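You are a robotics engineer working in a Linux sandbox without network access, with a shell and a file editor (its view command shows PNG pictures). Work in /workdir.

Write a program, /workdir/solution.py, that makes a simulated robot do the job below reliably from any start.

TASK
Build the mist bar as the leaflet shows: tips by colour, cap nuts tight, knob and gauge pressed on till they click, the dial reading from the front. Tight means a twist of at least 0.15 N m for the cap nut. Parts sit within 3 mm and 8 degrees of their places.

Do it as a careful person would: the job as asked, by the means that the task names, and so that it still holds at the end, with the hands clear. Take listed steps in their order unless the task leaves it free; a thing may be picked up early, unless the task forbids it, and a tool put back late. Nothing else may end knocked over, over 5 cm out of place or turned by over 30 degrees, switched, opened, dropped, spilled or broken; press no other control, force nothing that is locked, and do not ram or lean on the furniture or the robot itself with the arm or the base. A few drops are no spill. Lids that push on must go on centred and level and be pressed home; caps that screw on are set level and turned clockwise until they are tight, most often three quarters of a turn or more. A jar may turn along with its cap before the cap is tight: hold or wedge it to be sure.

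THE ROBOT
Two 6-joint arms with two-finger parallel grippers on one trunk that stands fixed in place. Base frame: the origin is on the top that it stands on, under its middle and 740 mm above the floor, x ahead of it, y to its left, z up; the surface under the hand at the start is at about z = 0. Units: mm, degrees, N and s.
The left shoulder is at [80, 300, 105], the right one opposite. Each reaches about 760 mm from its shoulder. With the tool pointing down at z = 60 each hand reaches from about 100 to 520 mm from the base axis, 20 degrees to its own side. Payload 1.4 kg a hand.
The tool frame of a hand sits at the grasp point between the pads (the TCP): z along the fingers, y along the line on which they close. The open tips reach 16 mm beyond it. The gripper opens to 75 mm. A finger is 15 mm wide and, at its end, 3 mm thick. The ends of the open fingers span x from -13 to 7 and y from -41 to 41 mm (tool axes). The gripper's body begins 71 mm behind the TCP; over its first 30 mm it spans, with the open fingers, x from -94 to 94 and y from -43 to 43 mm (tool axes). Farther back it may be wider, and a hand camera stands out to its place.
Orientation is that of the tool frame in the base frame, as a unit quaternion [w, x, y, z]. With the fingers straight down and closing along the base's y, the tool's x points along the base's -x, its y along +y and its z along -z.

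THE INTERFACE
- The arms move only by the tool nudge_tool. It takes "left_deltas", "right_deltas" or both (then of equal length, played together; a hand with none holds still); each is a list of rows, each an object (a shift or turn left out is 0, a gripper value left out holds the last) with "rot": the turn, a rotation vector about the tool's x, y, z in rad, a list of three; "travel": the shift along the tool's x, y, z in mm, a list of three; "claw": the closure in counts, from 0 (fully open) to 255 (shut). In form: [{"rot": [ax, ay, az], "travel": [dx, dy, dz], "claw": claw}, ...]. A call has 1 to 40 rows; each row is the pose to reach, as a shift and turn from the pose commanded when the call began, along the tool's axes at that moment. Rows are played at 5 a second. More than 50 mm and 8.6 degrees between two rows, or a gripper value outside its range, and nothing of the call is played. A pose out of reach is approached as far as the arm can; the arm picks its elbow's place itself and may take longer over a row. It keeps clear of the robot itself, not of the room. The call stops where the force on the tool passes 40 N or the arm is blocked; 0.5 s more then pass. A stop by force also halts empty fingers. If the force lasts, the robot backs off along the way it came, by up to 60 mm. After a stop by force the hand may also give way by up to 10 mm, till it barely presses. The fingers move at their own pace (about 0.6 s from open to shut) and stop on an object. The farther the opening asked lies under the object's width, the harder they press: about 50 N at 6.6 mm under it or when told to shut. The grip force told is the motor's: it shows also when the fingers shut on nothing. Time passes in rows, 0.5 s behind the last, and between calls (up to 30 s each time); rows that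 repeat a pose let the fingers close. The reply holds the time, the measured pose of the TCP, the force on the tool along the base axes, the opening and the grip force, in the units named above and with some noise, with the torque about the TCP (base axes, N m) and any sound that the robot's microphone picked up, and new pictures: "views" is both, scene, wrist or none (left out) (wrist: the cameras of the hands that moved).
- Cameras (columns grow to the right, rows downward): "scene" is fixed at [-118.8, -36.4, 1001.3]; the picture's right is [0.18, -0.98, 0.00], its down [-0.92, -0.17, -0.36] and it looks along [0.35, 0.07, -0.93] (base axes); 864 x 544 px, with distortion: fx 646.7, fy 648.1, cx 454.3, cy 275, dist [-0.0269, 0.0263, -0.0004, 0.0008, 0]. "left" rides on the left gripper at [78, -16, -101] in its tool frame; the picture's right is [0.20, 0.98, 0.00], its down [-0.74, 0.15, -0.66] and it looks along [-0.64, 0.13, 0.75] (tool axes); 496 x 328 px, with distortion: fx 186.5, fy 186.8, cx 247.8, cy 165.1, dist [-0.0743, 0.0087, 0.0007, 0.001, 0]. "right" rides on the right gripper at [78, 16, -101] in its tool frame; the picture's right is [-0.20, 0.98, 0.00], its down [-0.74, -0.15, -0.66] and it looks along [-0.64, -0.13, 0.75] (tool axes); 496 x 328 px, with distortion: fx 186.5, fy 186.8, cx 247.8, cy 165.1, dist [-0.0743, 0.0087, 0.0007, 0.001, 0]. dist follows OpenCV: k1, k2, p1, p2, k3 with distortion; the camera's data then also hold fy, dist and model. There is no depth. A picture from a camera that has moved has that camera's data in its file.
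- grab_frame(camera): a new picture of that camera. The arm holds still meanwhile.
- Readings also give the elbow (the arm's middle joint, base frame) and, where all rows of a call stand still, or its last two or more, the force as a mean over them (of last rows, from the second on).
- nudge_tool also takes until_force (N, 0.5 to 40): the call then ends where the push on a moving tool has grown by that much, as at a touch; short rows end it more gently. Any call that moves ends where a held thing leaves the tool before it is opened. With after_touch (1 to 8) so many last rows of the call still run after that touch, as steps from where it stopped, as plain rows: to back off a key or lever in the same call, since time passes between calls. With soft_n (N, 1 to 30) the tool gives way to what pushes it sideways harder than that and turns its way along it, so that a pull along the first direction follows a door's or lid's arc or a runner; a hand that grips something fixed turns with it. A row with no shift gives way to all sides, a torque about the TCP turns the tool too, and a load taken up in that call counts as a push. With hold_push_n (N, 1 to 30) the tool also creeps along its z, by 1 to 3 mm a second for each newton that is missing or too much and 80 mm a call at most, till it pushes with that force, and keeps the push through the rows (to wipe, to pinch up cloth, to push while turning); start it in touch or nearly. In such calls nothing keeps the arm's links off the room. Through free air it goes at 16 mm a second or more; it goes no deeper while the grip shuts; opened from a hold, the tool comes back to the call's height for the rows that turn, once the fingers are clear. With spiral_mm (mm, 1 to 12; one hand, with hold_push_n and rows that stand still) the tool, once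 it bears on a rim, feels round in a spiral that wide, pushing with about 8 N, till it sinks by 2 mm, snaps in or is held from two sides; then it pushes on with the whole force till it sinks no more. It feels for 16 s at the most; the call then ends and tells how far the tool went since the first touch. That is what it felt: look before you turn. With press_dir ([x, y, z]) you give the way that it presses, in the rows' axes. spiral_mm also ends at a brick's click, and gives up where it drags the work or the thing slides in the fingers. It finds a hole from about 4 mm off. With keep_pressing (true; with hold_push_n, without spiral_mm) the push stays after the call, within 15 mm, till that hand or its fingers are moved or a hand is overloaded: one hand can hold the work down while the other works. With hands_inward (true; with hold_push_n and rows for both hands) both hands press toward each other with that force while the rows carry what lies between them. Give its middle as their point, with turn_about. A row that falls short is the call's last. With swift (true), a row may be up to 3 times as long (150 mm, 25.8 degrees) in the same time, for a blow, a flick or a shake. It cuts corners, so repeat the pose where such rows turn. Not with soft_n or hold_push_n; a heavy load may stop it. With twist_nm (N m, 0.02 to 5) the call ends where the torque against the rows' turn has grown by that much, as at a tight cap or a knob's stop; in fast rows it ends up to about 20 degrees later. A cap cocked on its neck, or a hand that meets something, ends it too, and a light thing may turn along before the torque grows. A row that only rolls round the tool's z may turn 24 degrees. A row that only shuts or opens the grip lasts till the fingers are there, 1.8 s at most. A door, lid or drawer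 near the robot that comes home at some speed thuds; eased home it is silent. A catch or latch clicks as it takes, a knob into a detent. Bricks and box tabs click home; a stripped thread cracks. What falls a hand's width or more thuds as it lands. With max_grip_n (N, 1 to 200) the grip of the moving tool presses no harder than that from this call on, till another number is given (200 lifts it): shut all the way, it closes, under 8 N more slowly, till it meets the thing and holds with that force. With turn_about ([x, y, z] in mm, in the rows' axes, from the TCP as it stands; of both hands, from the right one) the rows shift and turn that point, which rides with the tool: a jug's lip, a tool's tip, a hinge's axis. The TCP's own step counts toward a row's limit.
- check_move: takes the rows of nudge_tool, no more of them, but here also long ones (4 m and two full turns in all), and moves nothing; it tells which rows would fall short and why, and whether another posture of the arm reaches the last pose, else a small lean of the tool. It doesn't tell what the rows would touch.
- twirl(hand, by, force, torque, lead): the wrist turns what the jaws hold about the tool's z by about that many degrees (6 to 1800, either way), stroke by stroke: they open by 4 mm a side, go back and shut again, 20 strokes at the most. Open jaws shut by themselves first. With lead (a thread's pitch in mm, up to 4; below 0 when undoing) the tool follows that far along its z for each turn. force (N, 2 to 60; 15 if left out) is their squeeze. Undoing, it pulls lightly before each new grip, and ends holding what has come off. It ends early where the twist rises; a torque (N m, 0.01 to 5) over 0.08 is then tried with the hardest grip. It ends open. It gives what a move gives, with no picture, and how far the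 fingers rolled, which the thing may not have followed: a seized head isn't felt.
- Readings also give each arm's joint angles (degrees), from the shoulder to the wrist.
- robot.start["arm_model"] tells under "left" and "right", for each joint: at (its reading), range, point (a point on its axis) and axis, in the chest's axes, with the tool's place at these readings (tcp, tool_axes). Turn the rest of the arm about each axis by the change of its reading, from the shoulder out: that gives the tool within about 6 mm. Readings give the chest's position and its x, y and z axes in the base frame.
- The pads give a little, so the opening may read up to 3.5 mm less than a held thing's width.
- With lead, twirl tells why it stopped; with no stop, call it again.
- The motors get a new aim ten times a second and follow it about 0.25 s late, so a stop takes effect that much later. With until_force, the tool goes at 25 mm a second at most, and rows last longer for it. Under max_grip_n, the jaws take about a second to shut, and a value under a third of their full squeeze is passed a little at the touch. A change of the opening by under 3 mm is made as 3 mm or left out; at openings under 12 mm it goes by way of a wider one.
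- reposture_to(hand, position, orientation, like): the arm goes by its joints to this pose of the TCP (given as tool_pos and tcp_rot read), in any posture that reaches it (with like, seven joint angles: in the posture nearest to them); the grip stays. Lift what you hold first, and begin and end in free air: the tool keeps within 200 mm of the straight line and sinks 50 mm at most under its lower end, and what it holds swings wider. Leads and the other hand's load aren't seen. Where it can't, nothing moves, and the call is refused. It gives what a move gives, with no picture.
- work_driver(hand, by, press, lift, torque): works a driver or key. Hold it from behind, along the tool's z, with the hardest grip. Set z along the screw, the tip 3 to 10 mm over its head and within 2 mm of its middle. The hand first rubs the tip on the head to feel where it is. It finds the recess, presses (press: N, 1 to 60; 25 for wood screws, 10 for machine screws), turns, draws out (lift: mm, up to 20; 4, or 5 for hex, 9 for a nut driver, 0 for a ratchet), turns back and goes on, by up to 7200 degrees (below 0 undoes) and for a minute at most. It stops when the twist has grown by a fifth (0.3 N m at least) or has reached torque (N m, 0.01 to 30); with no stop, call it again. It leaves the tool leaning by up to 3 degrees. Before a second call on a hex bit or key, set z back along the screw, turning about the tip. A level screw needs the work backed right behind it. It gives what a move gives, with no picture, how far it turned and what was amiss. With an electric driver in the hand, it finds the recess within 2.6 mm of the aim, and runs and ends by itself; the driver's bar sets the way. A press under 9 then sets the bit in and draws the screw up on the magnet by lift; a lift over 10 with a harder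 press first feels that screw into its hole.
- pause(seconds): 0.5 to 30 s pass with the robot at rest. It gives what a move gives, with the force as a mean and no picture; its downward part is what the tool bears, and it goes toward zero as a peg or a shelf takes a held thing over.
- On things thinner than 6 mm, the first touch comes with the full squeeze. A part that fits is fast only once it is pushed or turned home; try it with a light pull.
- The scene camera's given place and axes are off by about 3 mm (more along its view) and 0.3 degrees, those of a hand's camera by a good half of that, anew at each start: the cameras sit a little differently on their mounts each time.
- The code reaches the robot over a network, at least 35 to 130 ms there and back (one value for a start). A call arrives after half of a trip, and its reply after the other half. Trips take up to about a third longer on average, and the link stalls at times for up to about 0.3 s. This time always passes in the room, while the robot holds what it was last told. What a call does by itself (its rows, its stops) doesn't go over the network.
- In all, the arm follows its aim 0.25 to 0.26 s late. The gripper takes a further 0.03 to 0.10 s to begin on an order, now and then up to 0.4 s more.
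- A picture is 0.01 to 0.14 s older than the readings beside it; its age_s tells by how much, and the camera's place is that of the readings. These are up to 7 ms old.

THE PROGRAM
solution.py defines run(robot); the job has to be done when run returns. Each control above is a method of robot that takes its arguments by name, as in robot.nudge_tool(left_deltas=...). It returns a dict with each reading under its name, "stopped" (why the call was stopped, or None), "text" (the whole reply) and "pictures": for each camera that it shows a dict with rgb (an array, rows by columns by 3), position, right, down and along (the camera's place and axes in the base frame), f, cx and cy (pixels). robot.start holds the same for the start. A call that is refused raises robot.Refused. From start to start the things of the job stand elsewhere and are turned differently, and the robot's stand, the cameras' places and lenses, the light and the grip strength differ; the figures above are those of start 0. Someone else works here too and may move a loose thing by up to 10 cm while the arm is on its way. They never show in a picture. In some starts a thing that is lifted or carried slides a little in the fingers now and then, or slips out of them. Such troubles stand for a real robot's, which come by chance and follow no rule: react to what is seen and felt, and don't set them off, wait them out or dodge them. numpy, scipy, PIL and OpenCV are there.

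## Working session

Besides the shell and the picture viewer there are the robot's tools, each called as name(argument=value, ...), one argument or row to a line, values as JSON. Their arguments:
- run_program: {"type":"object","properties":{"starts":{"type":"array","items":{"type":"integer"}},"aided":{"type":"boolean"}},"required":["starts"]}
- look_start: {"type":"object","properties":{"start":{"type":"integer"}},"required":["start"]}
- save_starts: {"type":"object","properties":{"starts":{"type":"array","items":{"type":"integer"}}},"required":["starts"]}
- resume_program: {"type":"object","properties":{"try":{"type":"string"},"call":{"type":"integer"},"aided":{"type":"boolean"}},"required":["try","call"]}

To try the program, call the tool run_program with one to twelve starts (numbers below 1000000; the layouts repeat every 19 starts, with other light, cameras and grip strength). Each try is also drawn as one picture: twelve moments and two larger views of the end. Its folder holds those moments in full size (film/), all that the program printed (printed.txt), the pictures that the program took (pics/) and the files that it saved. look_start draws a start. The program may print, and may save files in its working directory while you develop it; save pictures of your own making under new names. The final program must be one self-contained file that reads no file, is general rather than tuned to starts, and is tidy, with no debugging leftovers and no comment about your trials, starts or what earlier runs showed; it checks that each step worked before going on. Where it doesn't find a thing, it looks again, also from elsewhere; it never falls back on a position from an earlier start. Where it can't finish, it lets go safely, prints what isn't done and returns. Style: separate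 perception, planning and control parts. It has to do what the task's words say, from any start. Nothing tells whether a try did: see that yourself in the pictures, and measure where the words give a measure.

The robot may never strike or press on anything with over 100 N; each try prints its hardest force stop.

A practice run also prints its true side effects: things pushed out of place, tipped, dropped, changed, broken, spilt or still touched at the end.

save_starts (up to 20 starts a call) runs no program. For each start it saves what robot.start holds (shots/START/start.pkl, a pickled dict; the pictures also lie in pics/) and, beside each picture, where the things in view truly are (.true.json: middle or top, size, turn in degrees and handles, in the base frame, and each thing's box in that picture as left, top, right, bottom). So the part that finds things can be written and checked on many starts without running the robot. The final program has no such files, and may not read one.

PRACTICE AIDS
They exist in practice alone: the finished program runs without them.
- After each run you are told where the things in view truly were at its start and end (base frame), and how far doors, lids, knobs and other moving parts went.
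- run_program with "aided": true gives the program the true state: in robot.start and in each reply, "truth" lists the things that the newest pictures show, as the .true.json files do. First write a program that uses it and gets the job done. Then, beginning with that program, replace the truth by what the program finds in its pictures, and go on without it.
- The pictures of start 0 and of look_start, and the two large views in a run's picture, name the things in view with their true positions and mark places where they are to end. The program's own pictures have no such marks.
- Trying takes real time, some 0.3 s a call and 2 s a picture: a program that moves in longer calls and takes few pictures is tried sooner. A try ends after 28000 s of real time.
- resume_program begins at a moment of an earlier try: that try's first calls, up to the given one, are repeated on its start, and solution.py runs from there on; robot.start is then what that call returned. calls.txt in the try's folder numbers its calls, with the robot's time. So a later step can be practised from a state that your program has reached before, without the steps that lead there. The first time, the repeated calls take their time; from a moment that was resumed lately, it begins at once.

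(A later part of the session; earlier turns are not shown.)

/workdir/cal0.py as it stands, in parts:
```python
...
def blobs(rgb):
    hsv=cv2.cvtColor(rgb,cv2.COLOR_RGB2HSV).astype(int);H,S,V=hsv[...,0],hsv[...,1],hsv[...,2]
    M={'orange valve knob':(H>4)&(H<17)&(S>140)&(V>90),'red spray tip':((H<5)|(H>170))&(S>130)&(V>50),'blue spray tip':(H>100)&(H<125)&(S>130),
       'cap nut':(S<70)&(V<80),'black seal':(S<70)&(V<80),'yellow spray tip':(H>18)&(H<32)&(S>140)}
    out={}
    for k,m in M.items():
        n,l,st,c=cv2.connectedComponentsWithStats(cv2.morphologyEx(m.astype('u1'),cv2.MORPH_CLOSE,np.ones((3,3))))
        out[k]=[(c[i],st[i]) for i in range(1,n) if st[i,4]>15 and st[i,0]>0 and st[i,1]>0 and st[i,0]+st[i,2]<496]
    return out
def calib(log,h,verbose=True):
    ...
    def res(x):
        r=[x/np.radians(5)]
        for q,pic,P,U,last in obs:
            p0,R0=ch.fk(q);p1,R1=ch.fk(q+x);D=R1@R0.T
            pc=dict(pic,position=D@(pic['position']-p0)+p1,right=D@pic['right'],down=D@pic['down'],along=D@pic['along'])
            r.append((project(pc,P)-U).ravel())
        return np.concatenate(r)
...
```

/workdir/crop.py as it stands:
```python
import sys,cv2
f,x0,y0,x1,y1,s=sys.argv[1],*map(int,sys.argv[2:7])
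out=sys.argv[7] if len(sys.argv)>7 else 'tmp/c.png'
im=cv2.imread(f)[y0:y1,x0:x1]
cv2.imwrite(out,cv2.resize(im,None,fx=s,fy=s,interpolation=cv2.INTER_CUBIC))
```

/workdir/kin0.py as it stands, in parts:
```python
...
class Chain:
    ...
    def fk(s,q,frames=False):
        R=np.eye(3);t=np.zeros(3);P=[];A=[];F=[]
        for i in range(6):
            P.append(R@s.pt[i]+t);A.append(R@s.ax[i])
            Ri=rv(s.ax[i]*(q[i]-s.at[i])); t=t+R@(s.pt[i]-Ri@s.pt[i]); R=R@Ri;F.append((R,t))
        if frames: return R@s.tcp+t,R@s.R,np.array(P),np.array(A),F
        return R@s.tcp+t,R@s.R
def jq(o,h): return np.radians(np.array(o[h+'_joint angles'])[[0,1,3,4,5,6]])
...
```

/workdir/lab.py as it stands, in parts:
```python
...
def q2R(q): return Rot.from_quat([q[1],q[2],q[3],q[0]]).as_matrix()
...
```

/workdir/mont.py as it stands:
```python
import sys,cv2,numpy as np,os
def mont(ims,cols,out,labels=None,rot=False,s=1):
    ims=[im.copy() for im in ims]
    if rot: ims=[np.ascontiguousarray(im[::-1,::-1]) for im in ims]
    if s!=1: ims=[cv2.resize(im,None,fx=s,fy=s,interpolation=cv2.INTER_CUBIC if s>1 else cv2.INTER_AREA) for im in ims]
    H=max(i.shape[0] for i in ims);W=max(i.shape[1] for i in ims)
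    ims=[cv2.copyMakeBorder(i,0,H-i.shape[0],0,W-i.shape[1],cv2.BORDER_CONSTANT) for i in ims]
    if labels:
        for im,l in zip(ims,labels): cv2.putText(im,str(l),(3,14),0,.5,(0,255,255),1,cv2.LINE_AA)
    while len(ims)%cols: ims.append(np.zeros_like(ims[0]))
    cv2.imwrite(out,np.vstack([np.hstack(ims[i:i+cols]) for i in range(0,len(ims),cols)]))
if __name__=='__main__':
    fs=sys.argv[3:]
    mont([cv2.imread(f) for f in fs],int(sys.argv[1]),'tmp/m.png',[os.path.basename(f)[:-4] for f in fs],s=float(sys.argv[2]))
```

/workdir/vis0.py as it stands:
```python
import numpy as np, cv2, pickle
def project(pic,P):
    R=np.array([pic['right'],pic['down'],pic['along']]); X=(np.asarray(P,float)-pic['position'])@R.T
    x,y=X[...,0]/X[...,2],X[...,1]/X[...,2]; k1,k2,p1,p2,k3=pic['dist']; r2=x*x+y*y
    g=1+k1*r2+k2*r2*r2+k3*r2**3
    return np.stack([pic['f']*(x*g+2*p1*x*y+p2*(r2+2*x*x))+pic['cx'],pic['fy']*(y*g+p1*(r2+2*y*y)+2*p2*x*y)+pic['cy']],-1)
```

View /workdir/tmp/m.png

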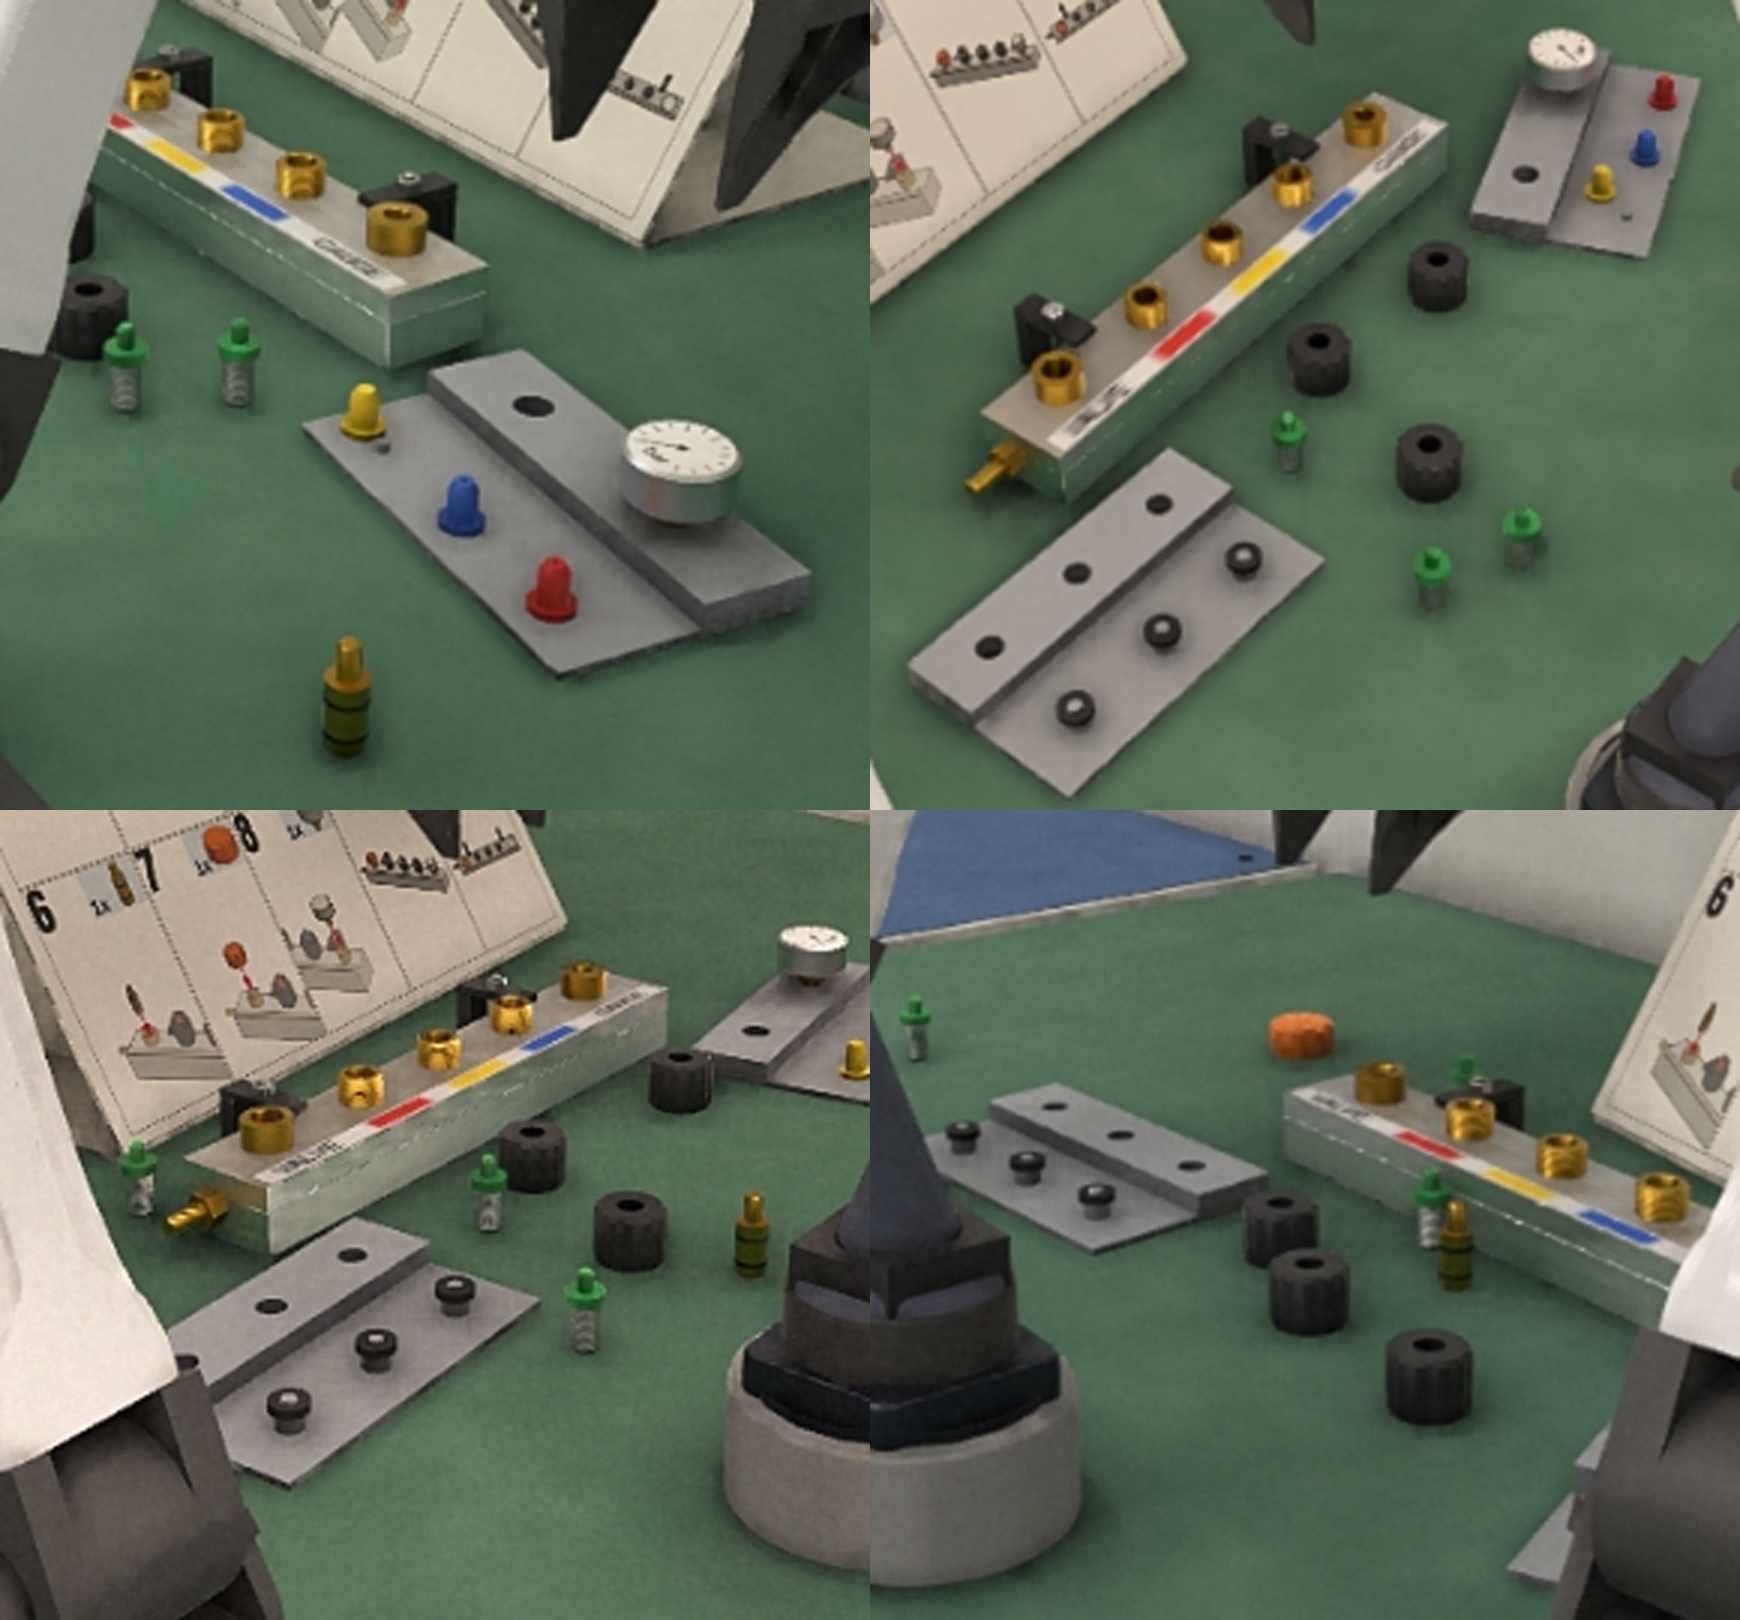

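```bash
cd /workdir; cat >> vis0.py <<'E'
def ray(pic,u):
    K=np.array([[pic['f'],0,pic['cx']],[0,pic['fy'],pic['cy']],[0,0,1]])
    n=cv2.undistortPoints(np.array(u,float).reshape(-1,1,2),K,np.array(pic['dist'])).reshape(-1,2)
    d=np.c_[n,np.ones(len(n))]@np.array([pic['right'],pic['down'],pic['along']]); return d
def onz(pic,u,z):
    d=ray(pic,u); return pic['position']+d*((z-pic['position'][2])/d[:,2])[:,None]
E
python3 -c "
from vis0 import *
np.set_printoptions(precision=1,suppress=True)
def S(i): return pickle.load(open(f'shots/{i}/start.pkl','rb'))['pictures']['scene']
def hgt(p,b,t):
    B=onz(p,b,0)[0]; zs=np.arange(0,70,.1); return B,zs[np.argmin([np.linalg.norm(onz(p,t,z)[0,:2]-B[:2]) for z in zs])]
c=lambda u,o:(np.array(u)+.5)/3-.5+o
p=S(17);o=(420,240)
print(hgt(p,c((388,366),o),c((388,295),o)))
z=32
print(onz(p,c([(388,295),(487,266)],o),z))
for zz in (42,44,46):print(onz(p,c([(397,213),(300,160),(220,116),(147,76)],o),zz))
p=S(18);o=(300,250)
print(hgt(p,c((268,1253-810),o),c((268,1185-810),o)))
print(onz(p,c([(268,375),(185,347),(668,178)],o),z))
p=S(0); c0=lambda u:c(u,(260,150))
C=onz(p,c0([(352,87),(914,181),(903,263),(331,169)]),32);print(C,np.linalg.norm(C-np.roll(C,1,0),axis=1))
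O=C.mean(0);ey=C[0]-C[1]+C[3]-C[2];ey/=np.linalg.norm(ey);ex=np.cross(ey,[0,0,1]);F=np.array([ex,ey,[0,0,1]]);O[2]=0
print(O,np.degrees(np.arctan2(ex[1],ex[0])))
print('ports',(onz(p,c0([(403,114),(518,135),(625,153),(732,171),(849,189)]),44)-O)@F.T)
print('patch',(onz(p,c0([(476,173),(549,185),(546,199),(473,187),(584,191),(655,203),(688,209),(762,221)]),32)-O)@F.T)
print('clamp',(onz(p,c0([(468,47),(496,51),(484,117),(454,112),(789,98),(817,103),(807,171),(778,166)]),38)-O)@F.T)
print('barb',(onz(p,c0([(294,124),(338,130)]),16)-O)@F.T)
"

```

```text
(array([ 347.2, -212.2,    0. ]), np.float64(32.0))
[[ 346.1 -211.1   32. ]
 [ 397.1 -212.9   32. ]]
[[ 385.  -169.2   42. ]
 [ 384.8 -102.4   42. ]
 [ 384.8  -41.1   42. ]
 [ 384.7   20.1   42. ]]
[[ 382.1 -172.5   44. ]
 [ 381.9 -106.    44. ]
 [ 381.9  -45.    44. ]
 [ 381.8   15.8   44. ]]
[[ 379.2 -175.8   46. ]
 [ 379.  -109.6   46. ]
 [ 379.   -49.    46. ]
 [ 378.9   11.6   46. ]]
(array([294.6,   3.7,   0. ]), np.float64(33.1))
[[ 295.5    1.4   32. ]
 [ 344.8    3.7   32. ]
 [ 293.4 -313.7   32. ]]
[[ 397.8  193.9   32. ]
 [ 397.  -127.6   32. ]
 [ 346.2 -127.7   32. ]
 [ 344.9  193.7   32. ]] [ 52.9 321.5  50.9 321.4]
[371.5  33.1   0. ] 0.04318160672928937
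ports [[   8.5  126.1   44. ]
 [   7.2   60.3   44. ]
 [   7.    -0.1   44. ]
 [   6.8  -60.    44. ]
 [   7.6 -125.    44. ]]
patch [[-14.2  80.4  32. ]
 [-14.1  38.9  32. ]
 [-22.9  38.9  32. ]
 [-23.   80.3  32. ]
 [-14.2  19.1  32. ]
 [-14.3 -21.   32. ]
 [-14.6 -39.6  32. ]
 [-14.4 -81.   32. ]]
clamp [[  60.5  100.2   38. ]
 [  60.8   83.9   38. ]
 [  18.    82.1   38. ]
 [  18.1   99.4   38. ]
 [  61.2  -84.5   38. ]
 [  60.9 -100.4   38. ]
 [  17.5 -100.9   38. ]
 [  17.7  -84.6   38. ]]
barb [[  5.4 191.9  16. ]
 [  6.2 166.2  16. ]]
```

```bash
cd /workdir; python3 -c "
from mont import *
import pickle
log=pickle.load(open('runs/005_start1/log.pkl','rb'))
ims=[];lab=[]
for i,(n,k,o) in enumerate(log[:9]):
    if i>0 and o.get('pictures'):
        ims.append(o['pictures']['left']['rgb'][...,::-1]);lab.append((i,o['left_width']))
g=lambda im:(255*(im/255.)**.55).astype('u1')
mont([g(ims[j][110:328,80:400]) for j in (0,1,2,4)],2,'tmp/m.png',[lab[j] for j in (0,1,2,4)],s=2.7)
print(lab)
"; python3 crop.py shots/8/pics/000_scene.png 520 140 740 320 4 tmp/a.png
```

```text
[(3, 74.9), (4, 50.2), (5, 25.1), (6, 12.2), (7, 0.0), (8, 0.0)]
```

View /workdir/tmp/m.png

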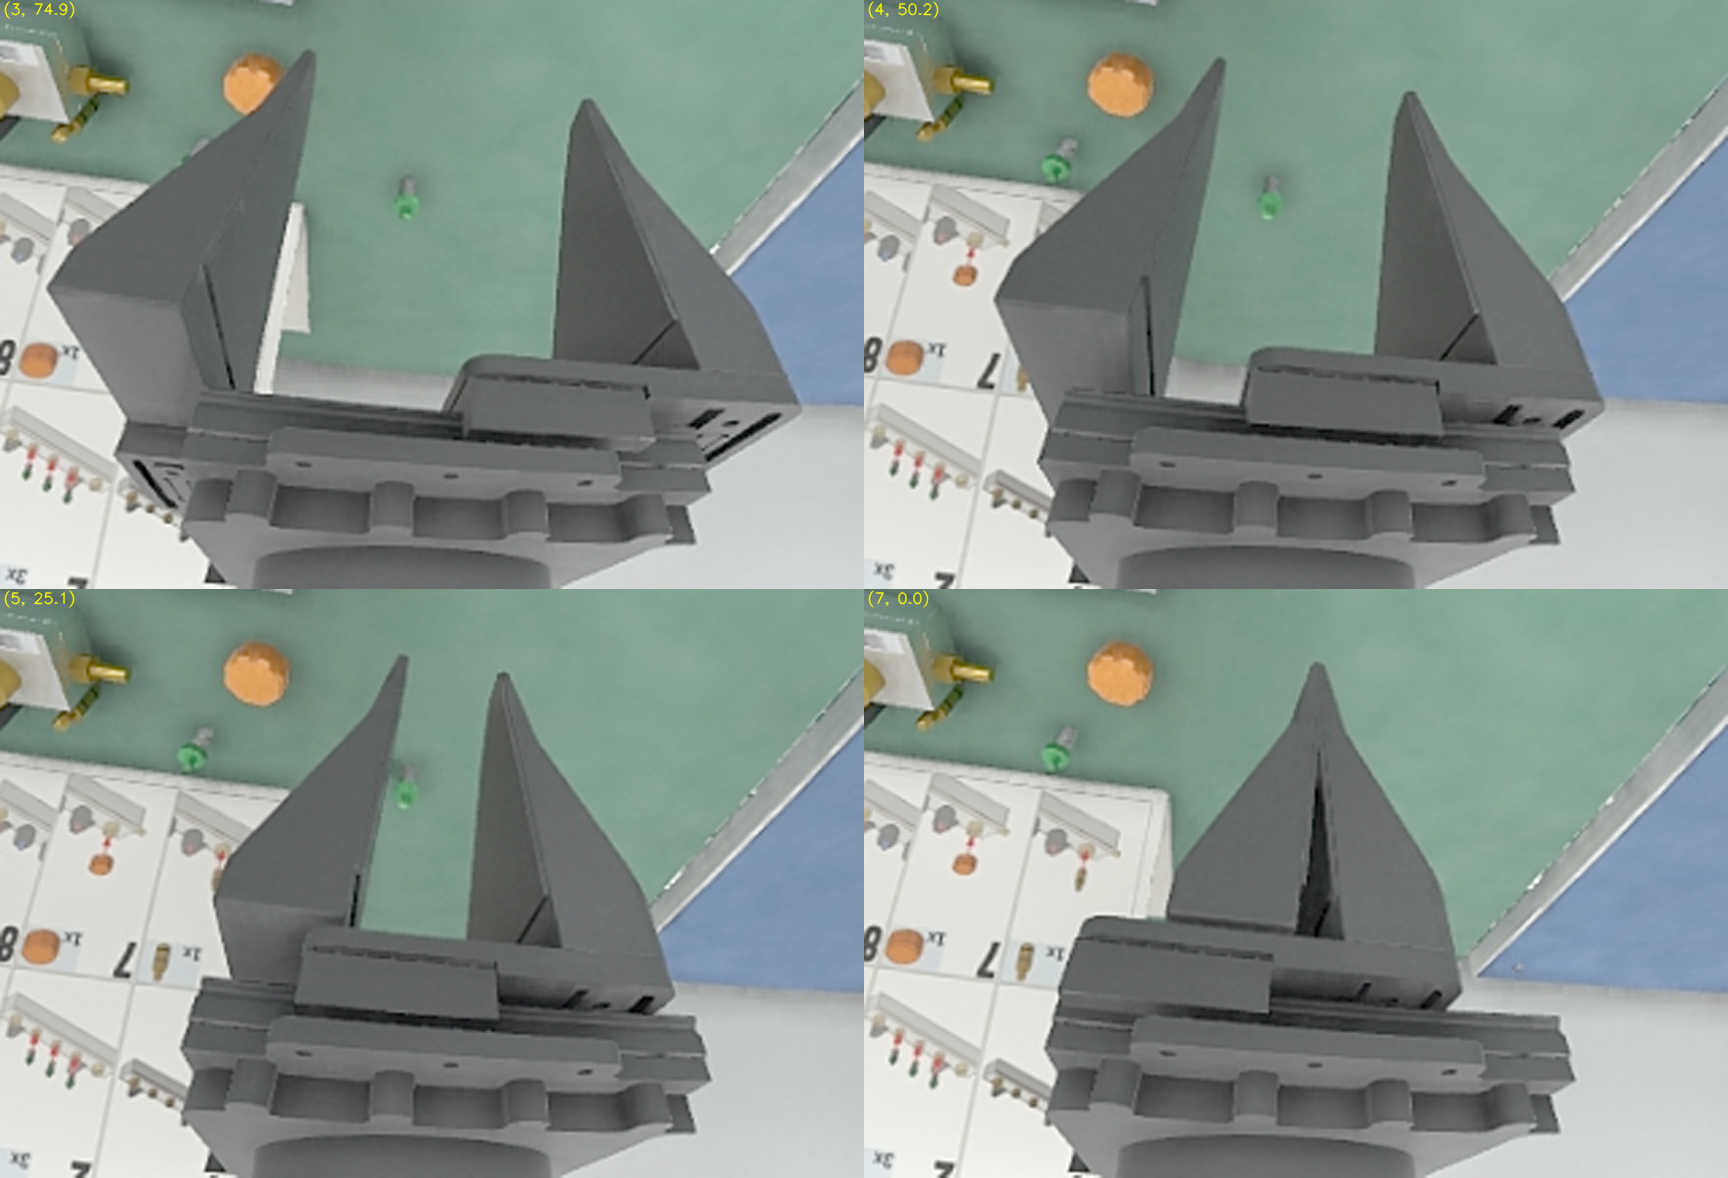

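View /workdir/tmp/a.png

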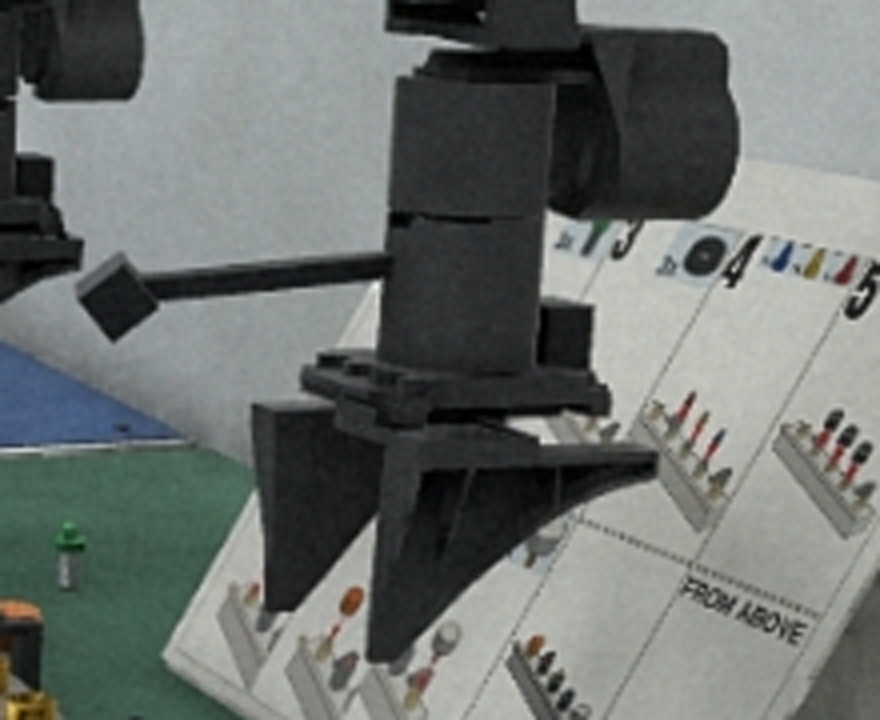

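```bash
cd /workdir; cat > t1.py <<'E'
from vis0 import *
from lab import *
log=pickle.load(open('runs/005_start1/log.pkl','rb'))
o=log[3][2];pic=o['pictures']['left'];R=q2R(o['left_tcp_rot']);p=np.array(o['left_tool_pos'])
C=R.T@(pic['position']-p);print(C)
off={75:(0,0),50:(864,0),25:(0,589),0:(864,589)}
def tri(name,side,obs):
    A=np.zeros((3,3));b=np.zeros(3)
    for w,u in obs.items():
        u=(np.array(u)-off[w]+.5)/2.7-.5+(80,110); d=R.T@ray(pic,[u])[0];d/=np.linalg.norm(d)
        c=C-np.array([0,side*w/2,0]);M=np.eye(3)-np.outer(d,d);A+=M;b+=M@c
    print(name,np.linalg.solve(A,b))
tri('Ltip',-1,{75:(310,50),50:(1221,58),25:(403,655),0:(1314,663)})
tri('Rtip',1,{75:(587,99),50:(1410,92),25:(502,673),0:(1321,663)})
tri('Rrearkink',1,{75:(572,128),50:(1396,122),25:(489,703)})
tri('Lkink',-1,{75:(274,108),50:(1186,116),25:(368,714),0:(1291,724)})
tri('Rkink',1,{75:(634,172),50:(1450,162),25:(538,742),0:(1345,733)})
tri('Lout',-1,{75:(49,288),50:(995,297),25:(214,897)})
tri('Lout2',-1,{75:(62,259),50:(1012,260),25:(229,859)})
tri('Lin',-1,{75:(180,302),50:(1126,313),25:(343,914),0:(1298,925)})
tri('Rin',1,{75:(698,368),50:(1498,364),25:(561,947),0:(1343,938)})
tri('Rout',1,{75:(752,303),50:(1560,298),25:(640,888),0:(1438,878)})
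tri('Rout2',1,{75:(801,408),50:(1604,403),25:(674,993),0:(1462,985)})
tri('Rrack',1,{75:(465,362),50:(1252,351),25:(310,929),0:(1083,919)})
# rear edge of right finger on the plane y=w/2+1
for w,us in {75:[(572,128),(565,190),(558,280),(553,358)],50:[(1396,122),(1385,200),(1376,352)]}.items():
  for u in us:
    u=(np.array(u)-off[w]+.5)/2.7-.5+(80,110); d=R.T@ray(pic,[u])[0]; print(w,C+d*(w/2+.5-C[1])/d[1])
# side view from the scene camera
st=pickle.load(open('shots/8/start.pkl','rb'));pic=st['pictures']['scene'];R=q2R(st['right_tcp_rot']);p=np.array(st['right_tool_pos'])
def side(u,y):
    u=(np.array(u)+.5)/4-.5+(520,140);d=R.T@ray(pic,[u])[0];c=R.T@(pic['position']-p);return c+d*(y-c[1])/d[1]
for n,u,y in [('tipf',(368,660),-39),('tipr',(391,661),-39),('r1',(440,600),-38),('r2',(510,535),-38),('r3',(590,492),-38),('r4',(657,472),-45),('f',(386,440),-65),('cam',(118,298),16),('camlow',(113,341),10),('camfront',(77,293),16),('cylL',(385,300),0),('cylR',(543,300),0),('cyltop',(396,80),0),('motor',(738,150),0),('motorlow',(720,217),0),('motortop',(720,35),0),('box',(594,305),0),('plateR',(610,400),-30),('plateL',(302,375),30)]: print(n,side(u,y))
E
python3 t1.py
```

```text
[  77.35  -16.45 -101.22]
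Ltip [ 4.65 -2.82 14.73]
Rtip [ 4.77 -0.76 14.26]
Rrearkink [-5.41 -1.8  13.19]
Lkink [-1.74 -7.97 -4.1 ]
Rkink [  5.98   4.66 -14.84]
Lout [  3.37 -26.56 -60.42]
Lout2 [  7.69 -24.93 -56.77]
Lin [  7.27  -5.75 -62.47]
Rin [  6.61   2.19 -63.99]
Rout [  4.37  21.06 -48.96]
Rout2 [  4.52  21.38 -68.87]
Rrack [  3.26 -36.75 -63.89]
75 [-9.21 38.   18.52]
75 [-22.23  38.     4.67]
75 [-38.18  38.   -16.54]
75 [-50.23  38.   -34.46]
50 [-9.86 25.5  19.09]
50 [-27.25  25.5    2.87]
50 [-48.53  25.5  -34.66]
tipf [  3.83 -39.     8.76]
tipr [ -5.14 -39.     9.42]
r1 [-22.69 -38.   -12.33]
r2 [-47.83 -38.   -35.62]
r3 [-77.85 -38.   -50.81]
r4 [-99.6  -45.   -59.25]
f [ 16.69 -65.   -76.4 ]
cam [  85.98   16.   -113.04]
camlow [ 89.16  10.   -98.48]
camfront [ 101.63   16.   -114.87]
cylL [ -10.21    0.   -114.56]
cylR [ -73.01    0.   -114.46]
cyltop [  -7.57    0.   -193.15]
motor [-146.33    0.   -169.88]
motorlow [-141.85   -0.   -145.21]
motortop [-134.02    0.   -211.38]
box [ -93.86   -0.   -112.58]
plateR [-86.8  -30.   -82.75]
plateL [  6.27  30.   -82.01]
```

```bash
cd /workdir; mkdir -p src; cat > src/a_geometry.py <<'E'
"""Builds the mist bar with a two-armed robot.

The joint readings are some degrees off, so the program calibrates both arms
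against the bar and steers every grasp and every insertion by the hand cameras.

Parts of this file: geometry, models, perception, planning, control, the job.
Lengths are in mm, angles in radians unless a name says degrees, and poses are
4 x 4 matrices.
"""
import itertools
from dataclasses import dataclass, field

import cv2
import numpy as np
from scipy import ndimage
from scipy.spatial.transform import Rotation

# =============================================================================
# Geometry
# =============================================================================

X_AXIS, Y_AXIS, Z_AXIS = np.eye(3)
HANDS = ("left", "right")
rad, deg, norm = np.radians, np.degrees, np.linalg.norm


def unit(v):
    return v / np.maximum(norm(v, axis=-1, keepdims=True), 1e-12)


def wrap(angle):
    return (angle + np.pi) % (2 * np.pi) - np.pi


def turn(vector):
    """Rotation matrix of a rotation vector."""
    return cv2.Rodrigues(np.asarray(vector, float))[0]


def turn_vector(matrix):
    return Rotation.from_matrix(matrix).as_rotvec()


def turn_onto(a, b):
    """The smallest rotation that takes the unit vector a to the unit vector b."""
    axis = np.cross(a, b)
    if norm(axis) < 1e-9:
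        return np.eye(3) if a @ b > 0 else turn(np.pi * unit(np.cross(a, np.roll(a, 1) + 0.1)))
    return turn(unit(axis) * np.arctan2(norm(axis), a @ b))


def angle_between(a, b):
    return np.arctan2(norm(np.cross(a, b)), a @ b)


def heading_of(v):
    return np.arctan2(v[1], v[0])


def pose(position=(0, 0, 0), rotation=None):
    result = np.eye(4)
    result[:3, 3] = position
    if rotation is not None:
        result[:3, :3] = rotation
    return result


def inverse(frame):
    return pose(-frame[:3, 3] @ frame[:3, :3], frame[:3, :3].T)


def apply(frame, points):
    return np.asarray(points, float) @ frame[:3, :3].T + frame[:3, 3]


def moved(frame, step):
    """The frame shifted by step[:3] and turned about its own origin by step[3:]."""
    return pose(frame[:3, 3] + step[:3], turn(step[3:]) @ frame[:3, :3])


def raised(frame, height):
    return pose(frame[:3, 3] + height * Z_AXIS, frame[:3, :3])


def step_between(start, end):
    """The step for which moved(start, step) is end."""
    return np.r_[end[:3, 3] - start[:3, 3], turn_vector(end[:3, :3] @ start[:3, :3].T)]


def jacobian(function, x, delta=1e-4):
    value = function(x)
    return value, np.stack([(function(x + e) - value) / delta for e in delta * np.eye(len(x))], -1)
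E
cat > dev0.py <<'E'
"""offline geometry + calibration study"""
exec(open('/workdir/src/a_geometry.py').read())
import pickle
np.set_printoptions(precision=2, suppress=True, linewidth=170)
from kin0 import Chain,jq,q2R
class Turned:
    def __init__(s,profile,rims=None):
        s.profile=np.array(profile,float); s.rims=range(len(profile)) if rims is None else rims; s.build()
    def build(s):
        s.z0=s.profile[:,1].min()-1
        poly=np.vstack([[0,s.profile[0,1]],s.profile,[0,s.profile[-1,1]]])
        g=np.zeros((int((s.profile[:,1].max()+2-s.z0)*5),int(s.profile[:,0].max()*5+10)),'u1')
        full=np.vstack([poly,poly[::-1]*[-1,1]])
        cv2.fillPoly(g,[np.round((full-[0,s.z0])*5*16).astype('i4')],1,shift=4)
        s.grid=cv2.erode(g,np.ones((3,3),'u1'))>0
    def inside(s,P):
        i=np.clip(np.round((P[...,2]-s.z0)*5).astype(int),0,s.grid.shape[0]-1); j=np.minimum(np.round(np.hypot(P[...,0],P[...,1])*5).astype(int),s.grid.shape[1]-1)
        return s.grid[i,j]
    def edges(s,eye,gap):
        P=[];T=[];ID=[]
        for k in s.rims:
            r,z=s.profile[k]; n=max(8,int(2*np.pi*r/gap)); a=np.arange(n)*2*np.pi/n
            P.append(np.c_[r*np.cos(a),r*np.sin(a),np.full(n,z)]);T.append(np.c_[-np.sin(a),np.cos(a),0*a]);ID+=[k]*n
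        rho=np.hypot(*eye[:2]);phi=heading_of(eye)
        for k,((r0,z0),(r1,z1)) in enumerate(zip(s.profile,s.profile[1:])):
            if z1-z0<1.5: continue
            c=(r0+(r1-r0)/(z1-z0)*(eye[2]-z0))/max(rho,1e-6)
            if abs(c)>=.95: continue
            n=max(1,int((z1-z0)*rho/norm(eye)/gap));t=(np.arange(n)+.5)/n
            for a in phi+np.arccos(c)*np.array([-1,1]):
                A=np.array([r0*np.cos(a),r0*np.sin(a),z0]);B=np.array([r1*np.cos(a),r1*np.sin(a),z1])
                P.append(A+t[:,None]*(B-A));T.append(np.tile(unit(B-A),(n,1)));ID+=[100+k]*n
        return np.vstack(P),np.vstack(T),np.array(ID)
class Comp:
    def __init__(s,lines,boxes,turned): s.lines=[np.array(l,float) for l in lines];s.boxes=np.array(boxes,float);s.turned=turned
    def inside(s,P):
        m=np.zeros(P.shape[:-1],bool)
        for lo,hi in s.boxes: m|=((P>lo+.2)&(P<hi-.2)).all(-1)
        for at,t in s.turned: m|=t.inside(P-at)
        return m
    def edges(s,eye,gap):
        P=[];T=[];ID=[]
        for k,(A,B) in enumerate(s.lines):
            n=max(1,int(norm(B-A)/gap/2));t=(np.arange(n)+1)/(n+1)
            P.append(A+t[:,None]*(B-A));T.append(np.tile(unit(B-A),(n,1)));ID.append(np.full(n,k))
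        for k,(at,t) in enumerate(s.turned):
            p,tt,i=t.edges(eye-at,gap);P.append(p+at);T.append(tt);ID.append(i+1000*(k+1))
        return np.vstack(P),np.vstack(T),np.concatenate(ID)
MARCH=np.r_[np.arange(.6,6,.6),np.arange(6,44,2.)]
def outline(shape,eye,gap):
    P,T,ID=shape.edges(eye,gap)
    v=~shape.inside(P[:,None]+unit(eye-P)[:,None]*MARCH[:,None]).any(1)
    return P[v],T[v],ID[v]
def rect(x0,x1,y0,y1,z): c=[(x0,y0,z),(x1,y0,z),(x1,y1,z),(x0,y1,z)]; return [(c[i],c[(i+1)%4]) for i in range(4)]
class Pic:
    def __init__(s,d):
        s.d=d;s.rgb=d['rgb'].astype('f4');s.f=np.array([d['f'],d['fy']]);s.c=np.array([d['cx'],d['cy']]);s.dist=d['dist']
        s.read=pose(d['position'],Rotation.from_matrix(np.array([d['right'],d['down'],d['along']]).T).as_matrix()); s.free=np.ones(s.rgb.shape[:2],'u1')
        s.sm=cv2.GaussianBlur(s.rgb,(0,0),.6)
    def pixels(s,X):
        z=np.maximum(X[...,2],1e-3);x,y=X[...,0]/z,X[...,1]/z;k1,k2,p1,p2,k3=s.dist;r2=x*x+y*y;g=1+r2*(k1+r2*(k2+r2*k3))
        return np.stack([x*g+2*p1*x*y+p2*(r2+2*x*x),y*g+p1*(r2+2*y*y)+2*p2*x*y],-1)*s.f+s.c
def match(pic,shape,T,reach):
    eye=inverse(T)[:3,3]; dist=norm(eye) if isinstance(shape,Turned) else max(100,norm(eye*[1,.5,1]))
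    P,Tg,ID=outline(shape,eye,2*dist/pic.f[0])
    X=apply(T,P);u=pic.pixels(X);t=pic.pixels(apply(T,P+.01*Tg))-u;t=unit(t);n=t[:,::-1]*[1,-1]
    H,W=pic.free.shape;m=reach+3
    ok=(u[:,0]>m)&(u[:,0]<W-m)&(u[:,1]>m)&(u[:,1]<H-m)&(X[:,2]>20)
    P,ID,u,t,n=P[ok],ID[ok],u[ok],t[ok],n[ok]
    ok=pic.free[u[:,1].astype(int),u[:,0].astype(int)]>0
    P,ID,u,t,n=P[ok],ID[ok],u[ok],t[ok],n[ok]
    if not len(P): return P,ID,n,np.zeros(0),np.zeros(0)
    sN=np.arange(-reach-1,reach+1.01,.5)
    g=(u[:,None]+sN[:,None]*n[:,None]).astype('f4')
    prof=sum(cv2.remap(pic.sm,(g+k*t[:,None]).astype('f4'),None,cv2.INTER_CUBIC) for k in(-.7,.7))/2
    G=norm(prof[:,2:]-prof[:,:-2],axis=2);sN=sN[1:-1]
    pk=(G[:,1:-1]>=G[:,2:])&(G[:,1:-1]>=G[:,:-2])
    sc=np.sqrt(G[:,1:-1])*pk*np.exp(-.5*(sN[1:-1]/reach)**2*1.5)
    j=sc.argmax(1)+1;i=np.arange(len(j));a,b,c=G[i,j-1],G[i,j],G[i,j+1]
    off=sN[j]+.25*(a-c)/np.minimum(a-2*b+c,-1e-6)
    w=np.clip((b-5)/15,0,1)*(sc.max(1)>0)
    ok=w>0
    return P[ok],ID[ok],n[ok],((u*n).sum(1)+off)[ok],w[ok]
def port(r,ri,h=12): return Turned([(r,0),(r,h),(ri,h),(ri,-20)],[0,1,2])
def hole(r): return Turned([(r,0),(r,.01)],[0])
SH={'green strainer':Turned([(5.5,0),(5.5,22),(8.5,22),(8.5,26),(3.5,26),(3.5,36)],[0,2,3,5]),
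 'black seal':Turned([(4,0),(8.5,0),(8.5,4),(4,4)],[1,2,3]),
 'tip':Turned([(8.5,0),(8.5,3),(6,3),(5.5,15),(3.5,18)],[0,1,3]),
 'cap nut':Turned([(16,0),(16,25),(7,25),(7,5)],[0,1,2]),
 'brass valve spool':Turned([(5.5,0),(7,3),(7,26),(4,26),(4,38)],[1,2,4]),
 'orange valve knob':Turned([(17,0),(17,15),(14,18)],[0,1,2]),
 'pressure gauge':Turned([(4,0),(4,10),(8,10),(8,20),(20,20),(20,38)],[4,5])}
for c in('red','yellow','blue'): SH[c+' spray tip']=SH['tip']
BAR=Comp(rect(-25,25,-160,160,32)+[l for y in(60,0,-60) for l in rect(-23,-14,y-20,y+20,32)[1:2]],[[(-25,-160,0),(25,160,32)],[(16,82,0),(60,102,42)],[(16,-102,0),(60,-82,42)]],
  [(np.array([7,y,32.]),port(*a)) for y,a in((125,(13,7.5)),(60,(11,6.5)),(0,(11,6.5)),(-60,(11,6.5)),(-125,(13,4.5)))])
def load(run):
    log=pickle.load(open(run+'/log.pkl','rb'));out=[]
    for i,(n,k,o) in enumerate(log):
        if 'left_tool_pos' in o: last=o
        for c,p in (o.get('pictures') or {}).items():
            if c=='scene': continue
            pic=Pic(p);pic.hand=c;pic.o=last;pic.truth=o.get('truth');pic.i=i;pic.q=jq(last,c);pic.width=last[c+'_width']
            pic.tool=pose(last[c+'_tool_pos'],q2R(last[c+'_tcp_rot']));pic.mount=inverse(pic.tool)@pic.read;out.append(pic)
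    return log,out
def finger_hulls(w):
    sec=[(15.5,5.5,-5,2.5),(0,6,-13,6),(-14,6.5,-25,8),(-36,7,-48,17),(-55,7,-80,25),(-70,7,-94,25)]
    out=[]
    for sg in(-1,1):
        for a,b in zip(sec,sec[1:]):
            out.append(np.array([(x,sg*(w/2+y),z) for z,xf,xr,th in(a,b) for x,y in((xf,0),(xf,th),(xr,0),(xr,th*.5))]))
    out.append(np.array([(x,y,z) for x in(8,-90) for y in(-60,60) for z in(-62,-130)]))
    return out
def gmask(pic):
    m=np.zeros(pic.free.shape,'u1');Ti=inverse(pic.mount)
    for h in finger_hulls(pic.width):
        X=apply(Ti,h);X[:,2]=np.maximum(X[:,2],15);u=np.clip(pic.pixels(X),-500,1500);cv2.fillConvexPoly(m,cv2.convexHull(u.astype('i4')),1)
    pic.free=1-cv2.dilate(m,np.ones((13,13),'u1'))
def draw(pic,items,s=3,box=None):
    im=cv2.resize(pic.d['rgb'][...,::-1],None,fx=s,fy=s,interpolation=cv2.INTER_CUBIC)
    for shape,T in items:
        eye=inverse(T)[:3,3];P,_,_=outline(shape,eye,1.5*norm(eye)/pic.f[0]);X=apply(T,P)
        for u in pic.pixels(X[X[:,2]>10]):
            if abs(u).max()<2000: cv2.circle(im,tuple(int(v) for v in np.round(((u+.5)*s-.5)*8)),4,(255,0,255),-1,cv2.LINE_AA,3)
    return im if box is None else im[box[1]*s:box[3]*s,box[0]*s:box[2]*s]
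def truth_items(T):
    out=[]
    for t in T:
        if t['name'] in SH and t['tilt']<3: out.append((t['name'],pose([*t['centre'][:2],t['foot_top_z'][0]])))
    return out
def solve(res,x,prior,scale=.5,it=3):
    """res(x)->(r,w)"""
    for _ in range(it):
        r,J=jacobian(lambda y:res(y)[0],x);w=res(x)[1]/(1+(r/scale)**2)/.25
        H=J.T@(J*w[:,None]);x=x-np.linalg.solve(H+prior,J.T@(w*r)+prior@x)
    return x,H,r
E
cat > t2.py <<'E'
from dev0 import *
import cal0,io,contextlib
from mont import mont
ALL={}
for s,bar0 in((0,(371.5,33,0)),(1,None),(5,None),(15,None)):
    log,pics=load(f'runs/005_start{s}')
    for h in HANDS:
        ch,off=cal0.calib(log[:50] if h=='left' else log[:1]+log[63:115],h,False);print(s,h,deg(off))
        for p in pics:
            if p.hand==h:
                p.ch=ch;p.T=pose(*ch.fk(p.q+off))@p.mount;gmask(p)
    # bar from blue patch / ports in the scene picture
    from vis0 import onz
    sc=log[0][2]['pictures']['scene']
    c={0:[(377.0,178.7),(564.3,210),(560.7,237.3),(370,206)],5:[(363.5,231),(496,165.5),(507.5,186),(373,252.5)],15:[(368,202),(540,186.5),(543,212),(369.5,227.5)]}.get(s)
    if c is not None:
        C=onz(sc,c,32);O=C.mean(0);ey=C[0]-C[1]+C[3]-C[2];bar=pose([*O[:2],0],turn([0,0,heading_of(ey)-np.pi/2]))
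    else: bar=pose([372,-60,0])
    print(bar[:3,3],deg(heading_of(bar[:3,0])))
    ALL[s]=(pics,bar)
pickle.dump(ALL,open('tmp/all0.pkl','wb'))
ims=[]
for s,(pics,bar) in ALL.items():
    for p in (pics[10],pics[-20]):
        ims.append(draw(p,[(BAR,inverse(p.T)@bar)]+[(SH[n],inverse(p.T)@T) for n,T in truth_items(p.truth)],1))
mont(ims,4,'tmp/m.png')
E
time python3 t2.py
```

```text
bash:  1432 Killed                     python3 t2.py

real	1m15.334s
user	0m6.890s
sys	0m30.865s
```

View /workdir/tmp/m.png

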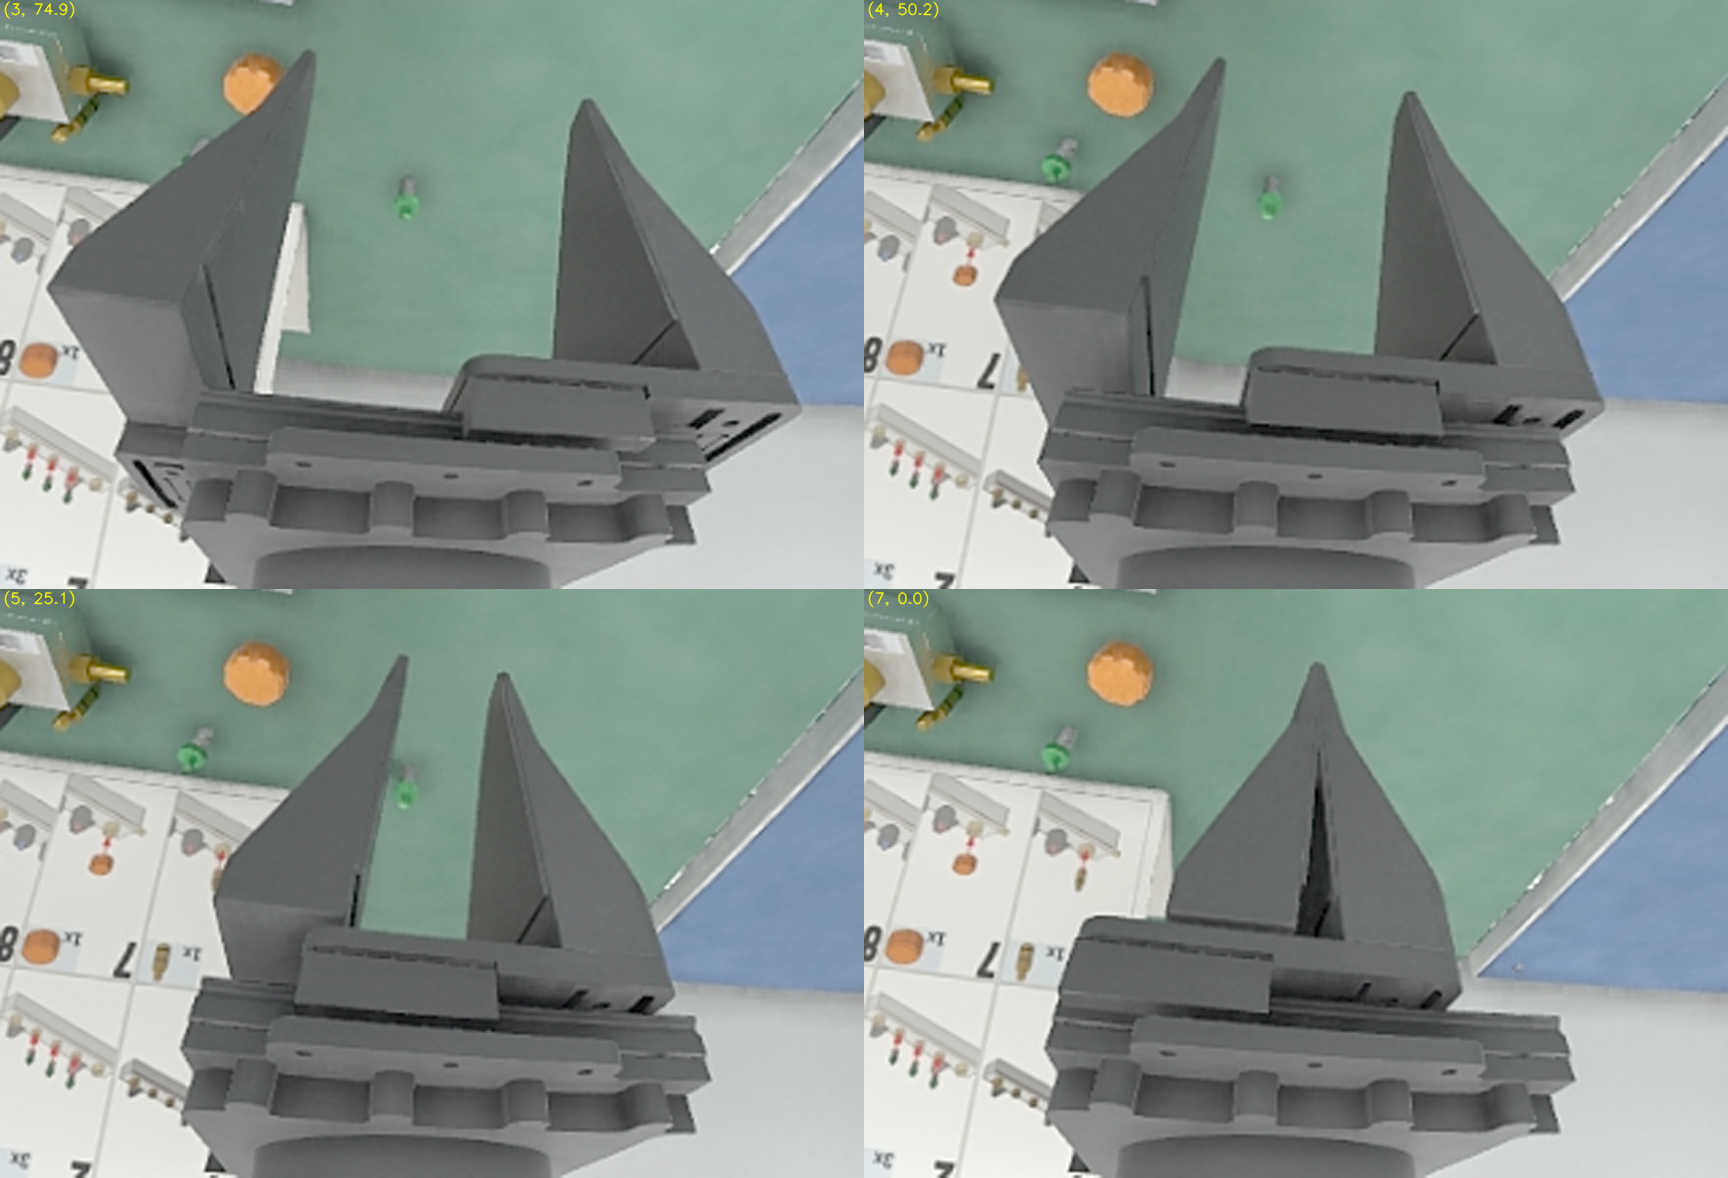

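```bash
cd /workdir; python3 - <<'E'
s=open('dev0.py').read()
s=s.replace("s.d=d;s.rgb=d['rgb'].astype('f4');","s.d=d;s.rgb=d['rgb'];").replace("        s.sm=cv2.GaussianBlur(s.rgb,(0,0),.6)\n","    @property\n    def sm(s):\n        if CACHE.get('id') is not s: CACHE.update(id=s,v=cv2.GaussianBlur(s.rgb.astype('f4'),(0,0),.6))\n        return CACHE['v']\n").replace("class Pic:","CACHE={}\nclass Pic:")
open('dev0.py','w').write(s)
s=open('t2.py').read()
s=s.replace("    ALL[s]=(pics,bar)\npickle.dump(ALL,open('tmp/all0.pkl','wb'))\nims=[]\nfor s,(pics,bar) in ALL.items():\n","    pickle.dump((pics,bar),open(f'tmp/all{s}.pkl','wb'))\n").replace("ALL={}","ims=[]")
open('t2.py','w').write(s)
E
rm -f tmp/all0.pkl; time python3 t2.py
```

```text
0 left [-1.11 -0.34  0.06 -0.29 -2.77  1.18]
0 right [-1.16  4.97 -6.59  6.71  0.49 -1.55]
[371.5   33.07   0.  ] 0.05409297742710522
1 left [-0.49  0.12 -0.41  0.31 -0.24  0.11]
1 right [ 0.55 -0.51 -0.42 -0.62 -0.31  0.94]
[372. -60.   0.] 0.0
5 left [-1.33  3.76 -3.78  3.92  1.36 -1.08]
5 right [ 0.12 -0.66  0.75 -1.21 -1.48  1.31]
[378.72 -56.41   0.  ] 0.5609966258098424
15 left [ 0.29  0.23 -0.48  0.07  1.38  1.78]
15 right [-3.12 -0.79 -2.1   4.52 -1.04 -1.07]
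[365.03  -5.26   0.  ] 0.3896873528103155
real	0m7.296s
user	0m7.269s
sys	0m0.688s
```

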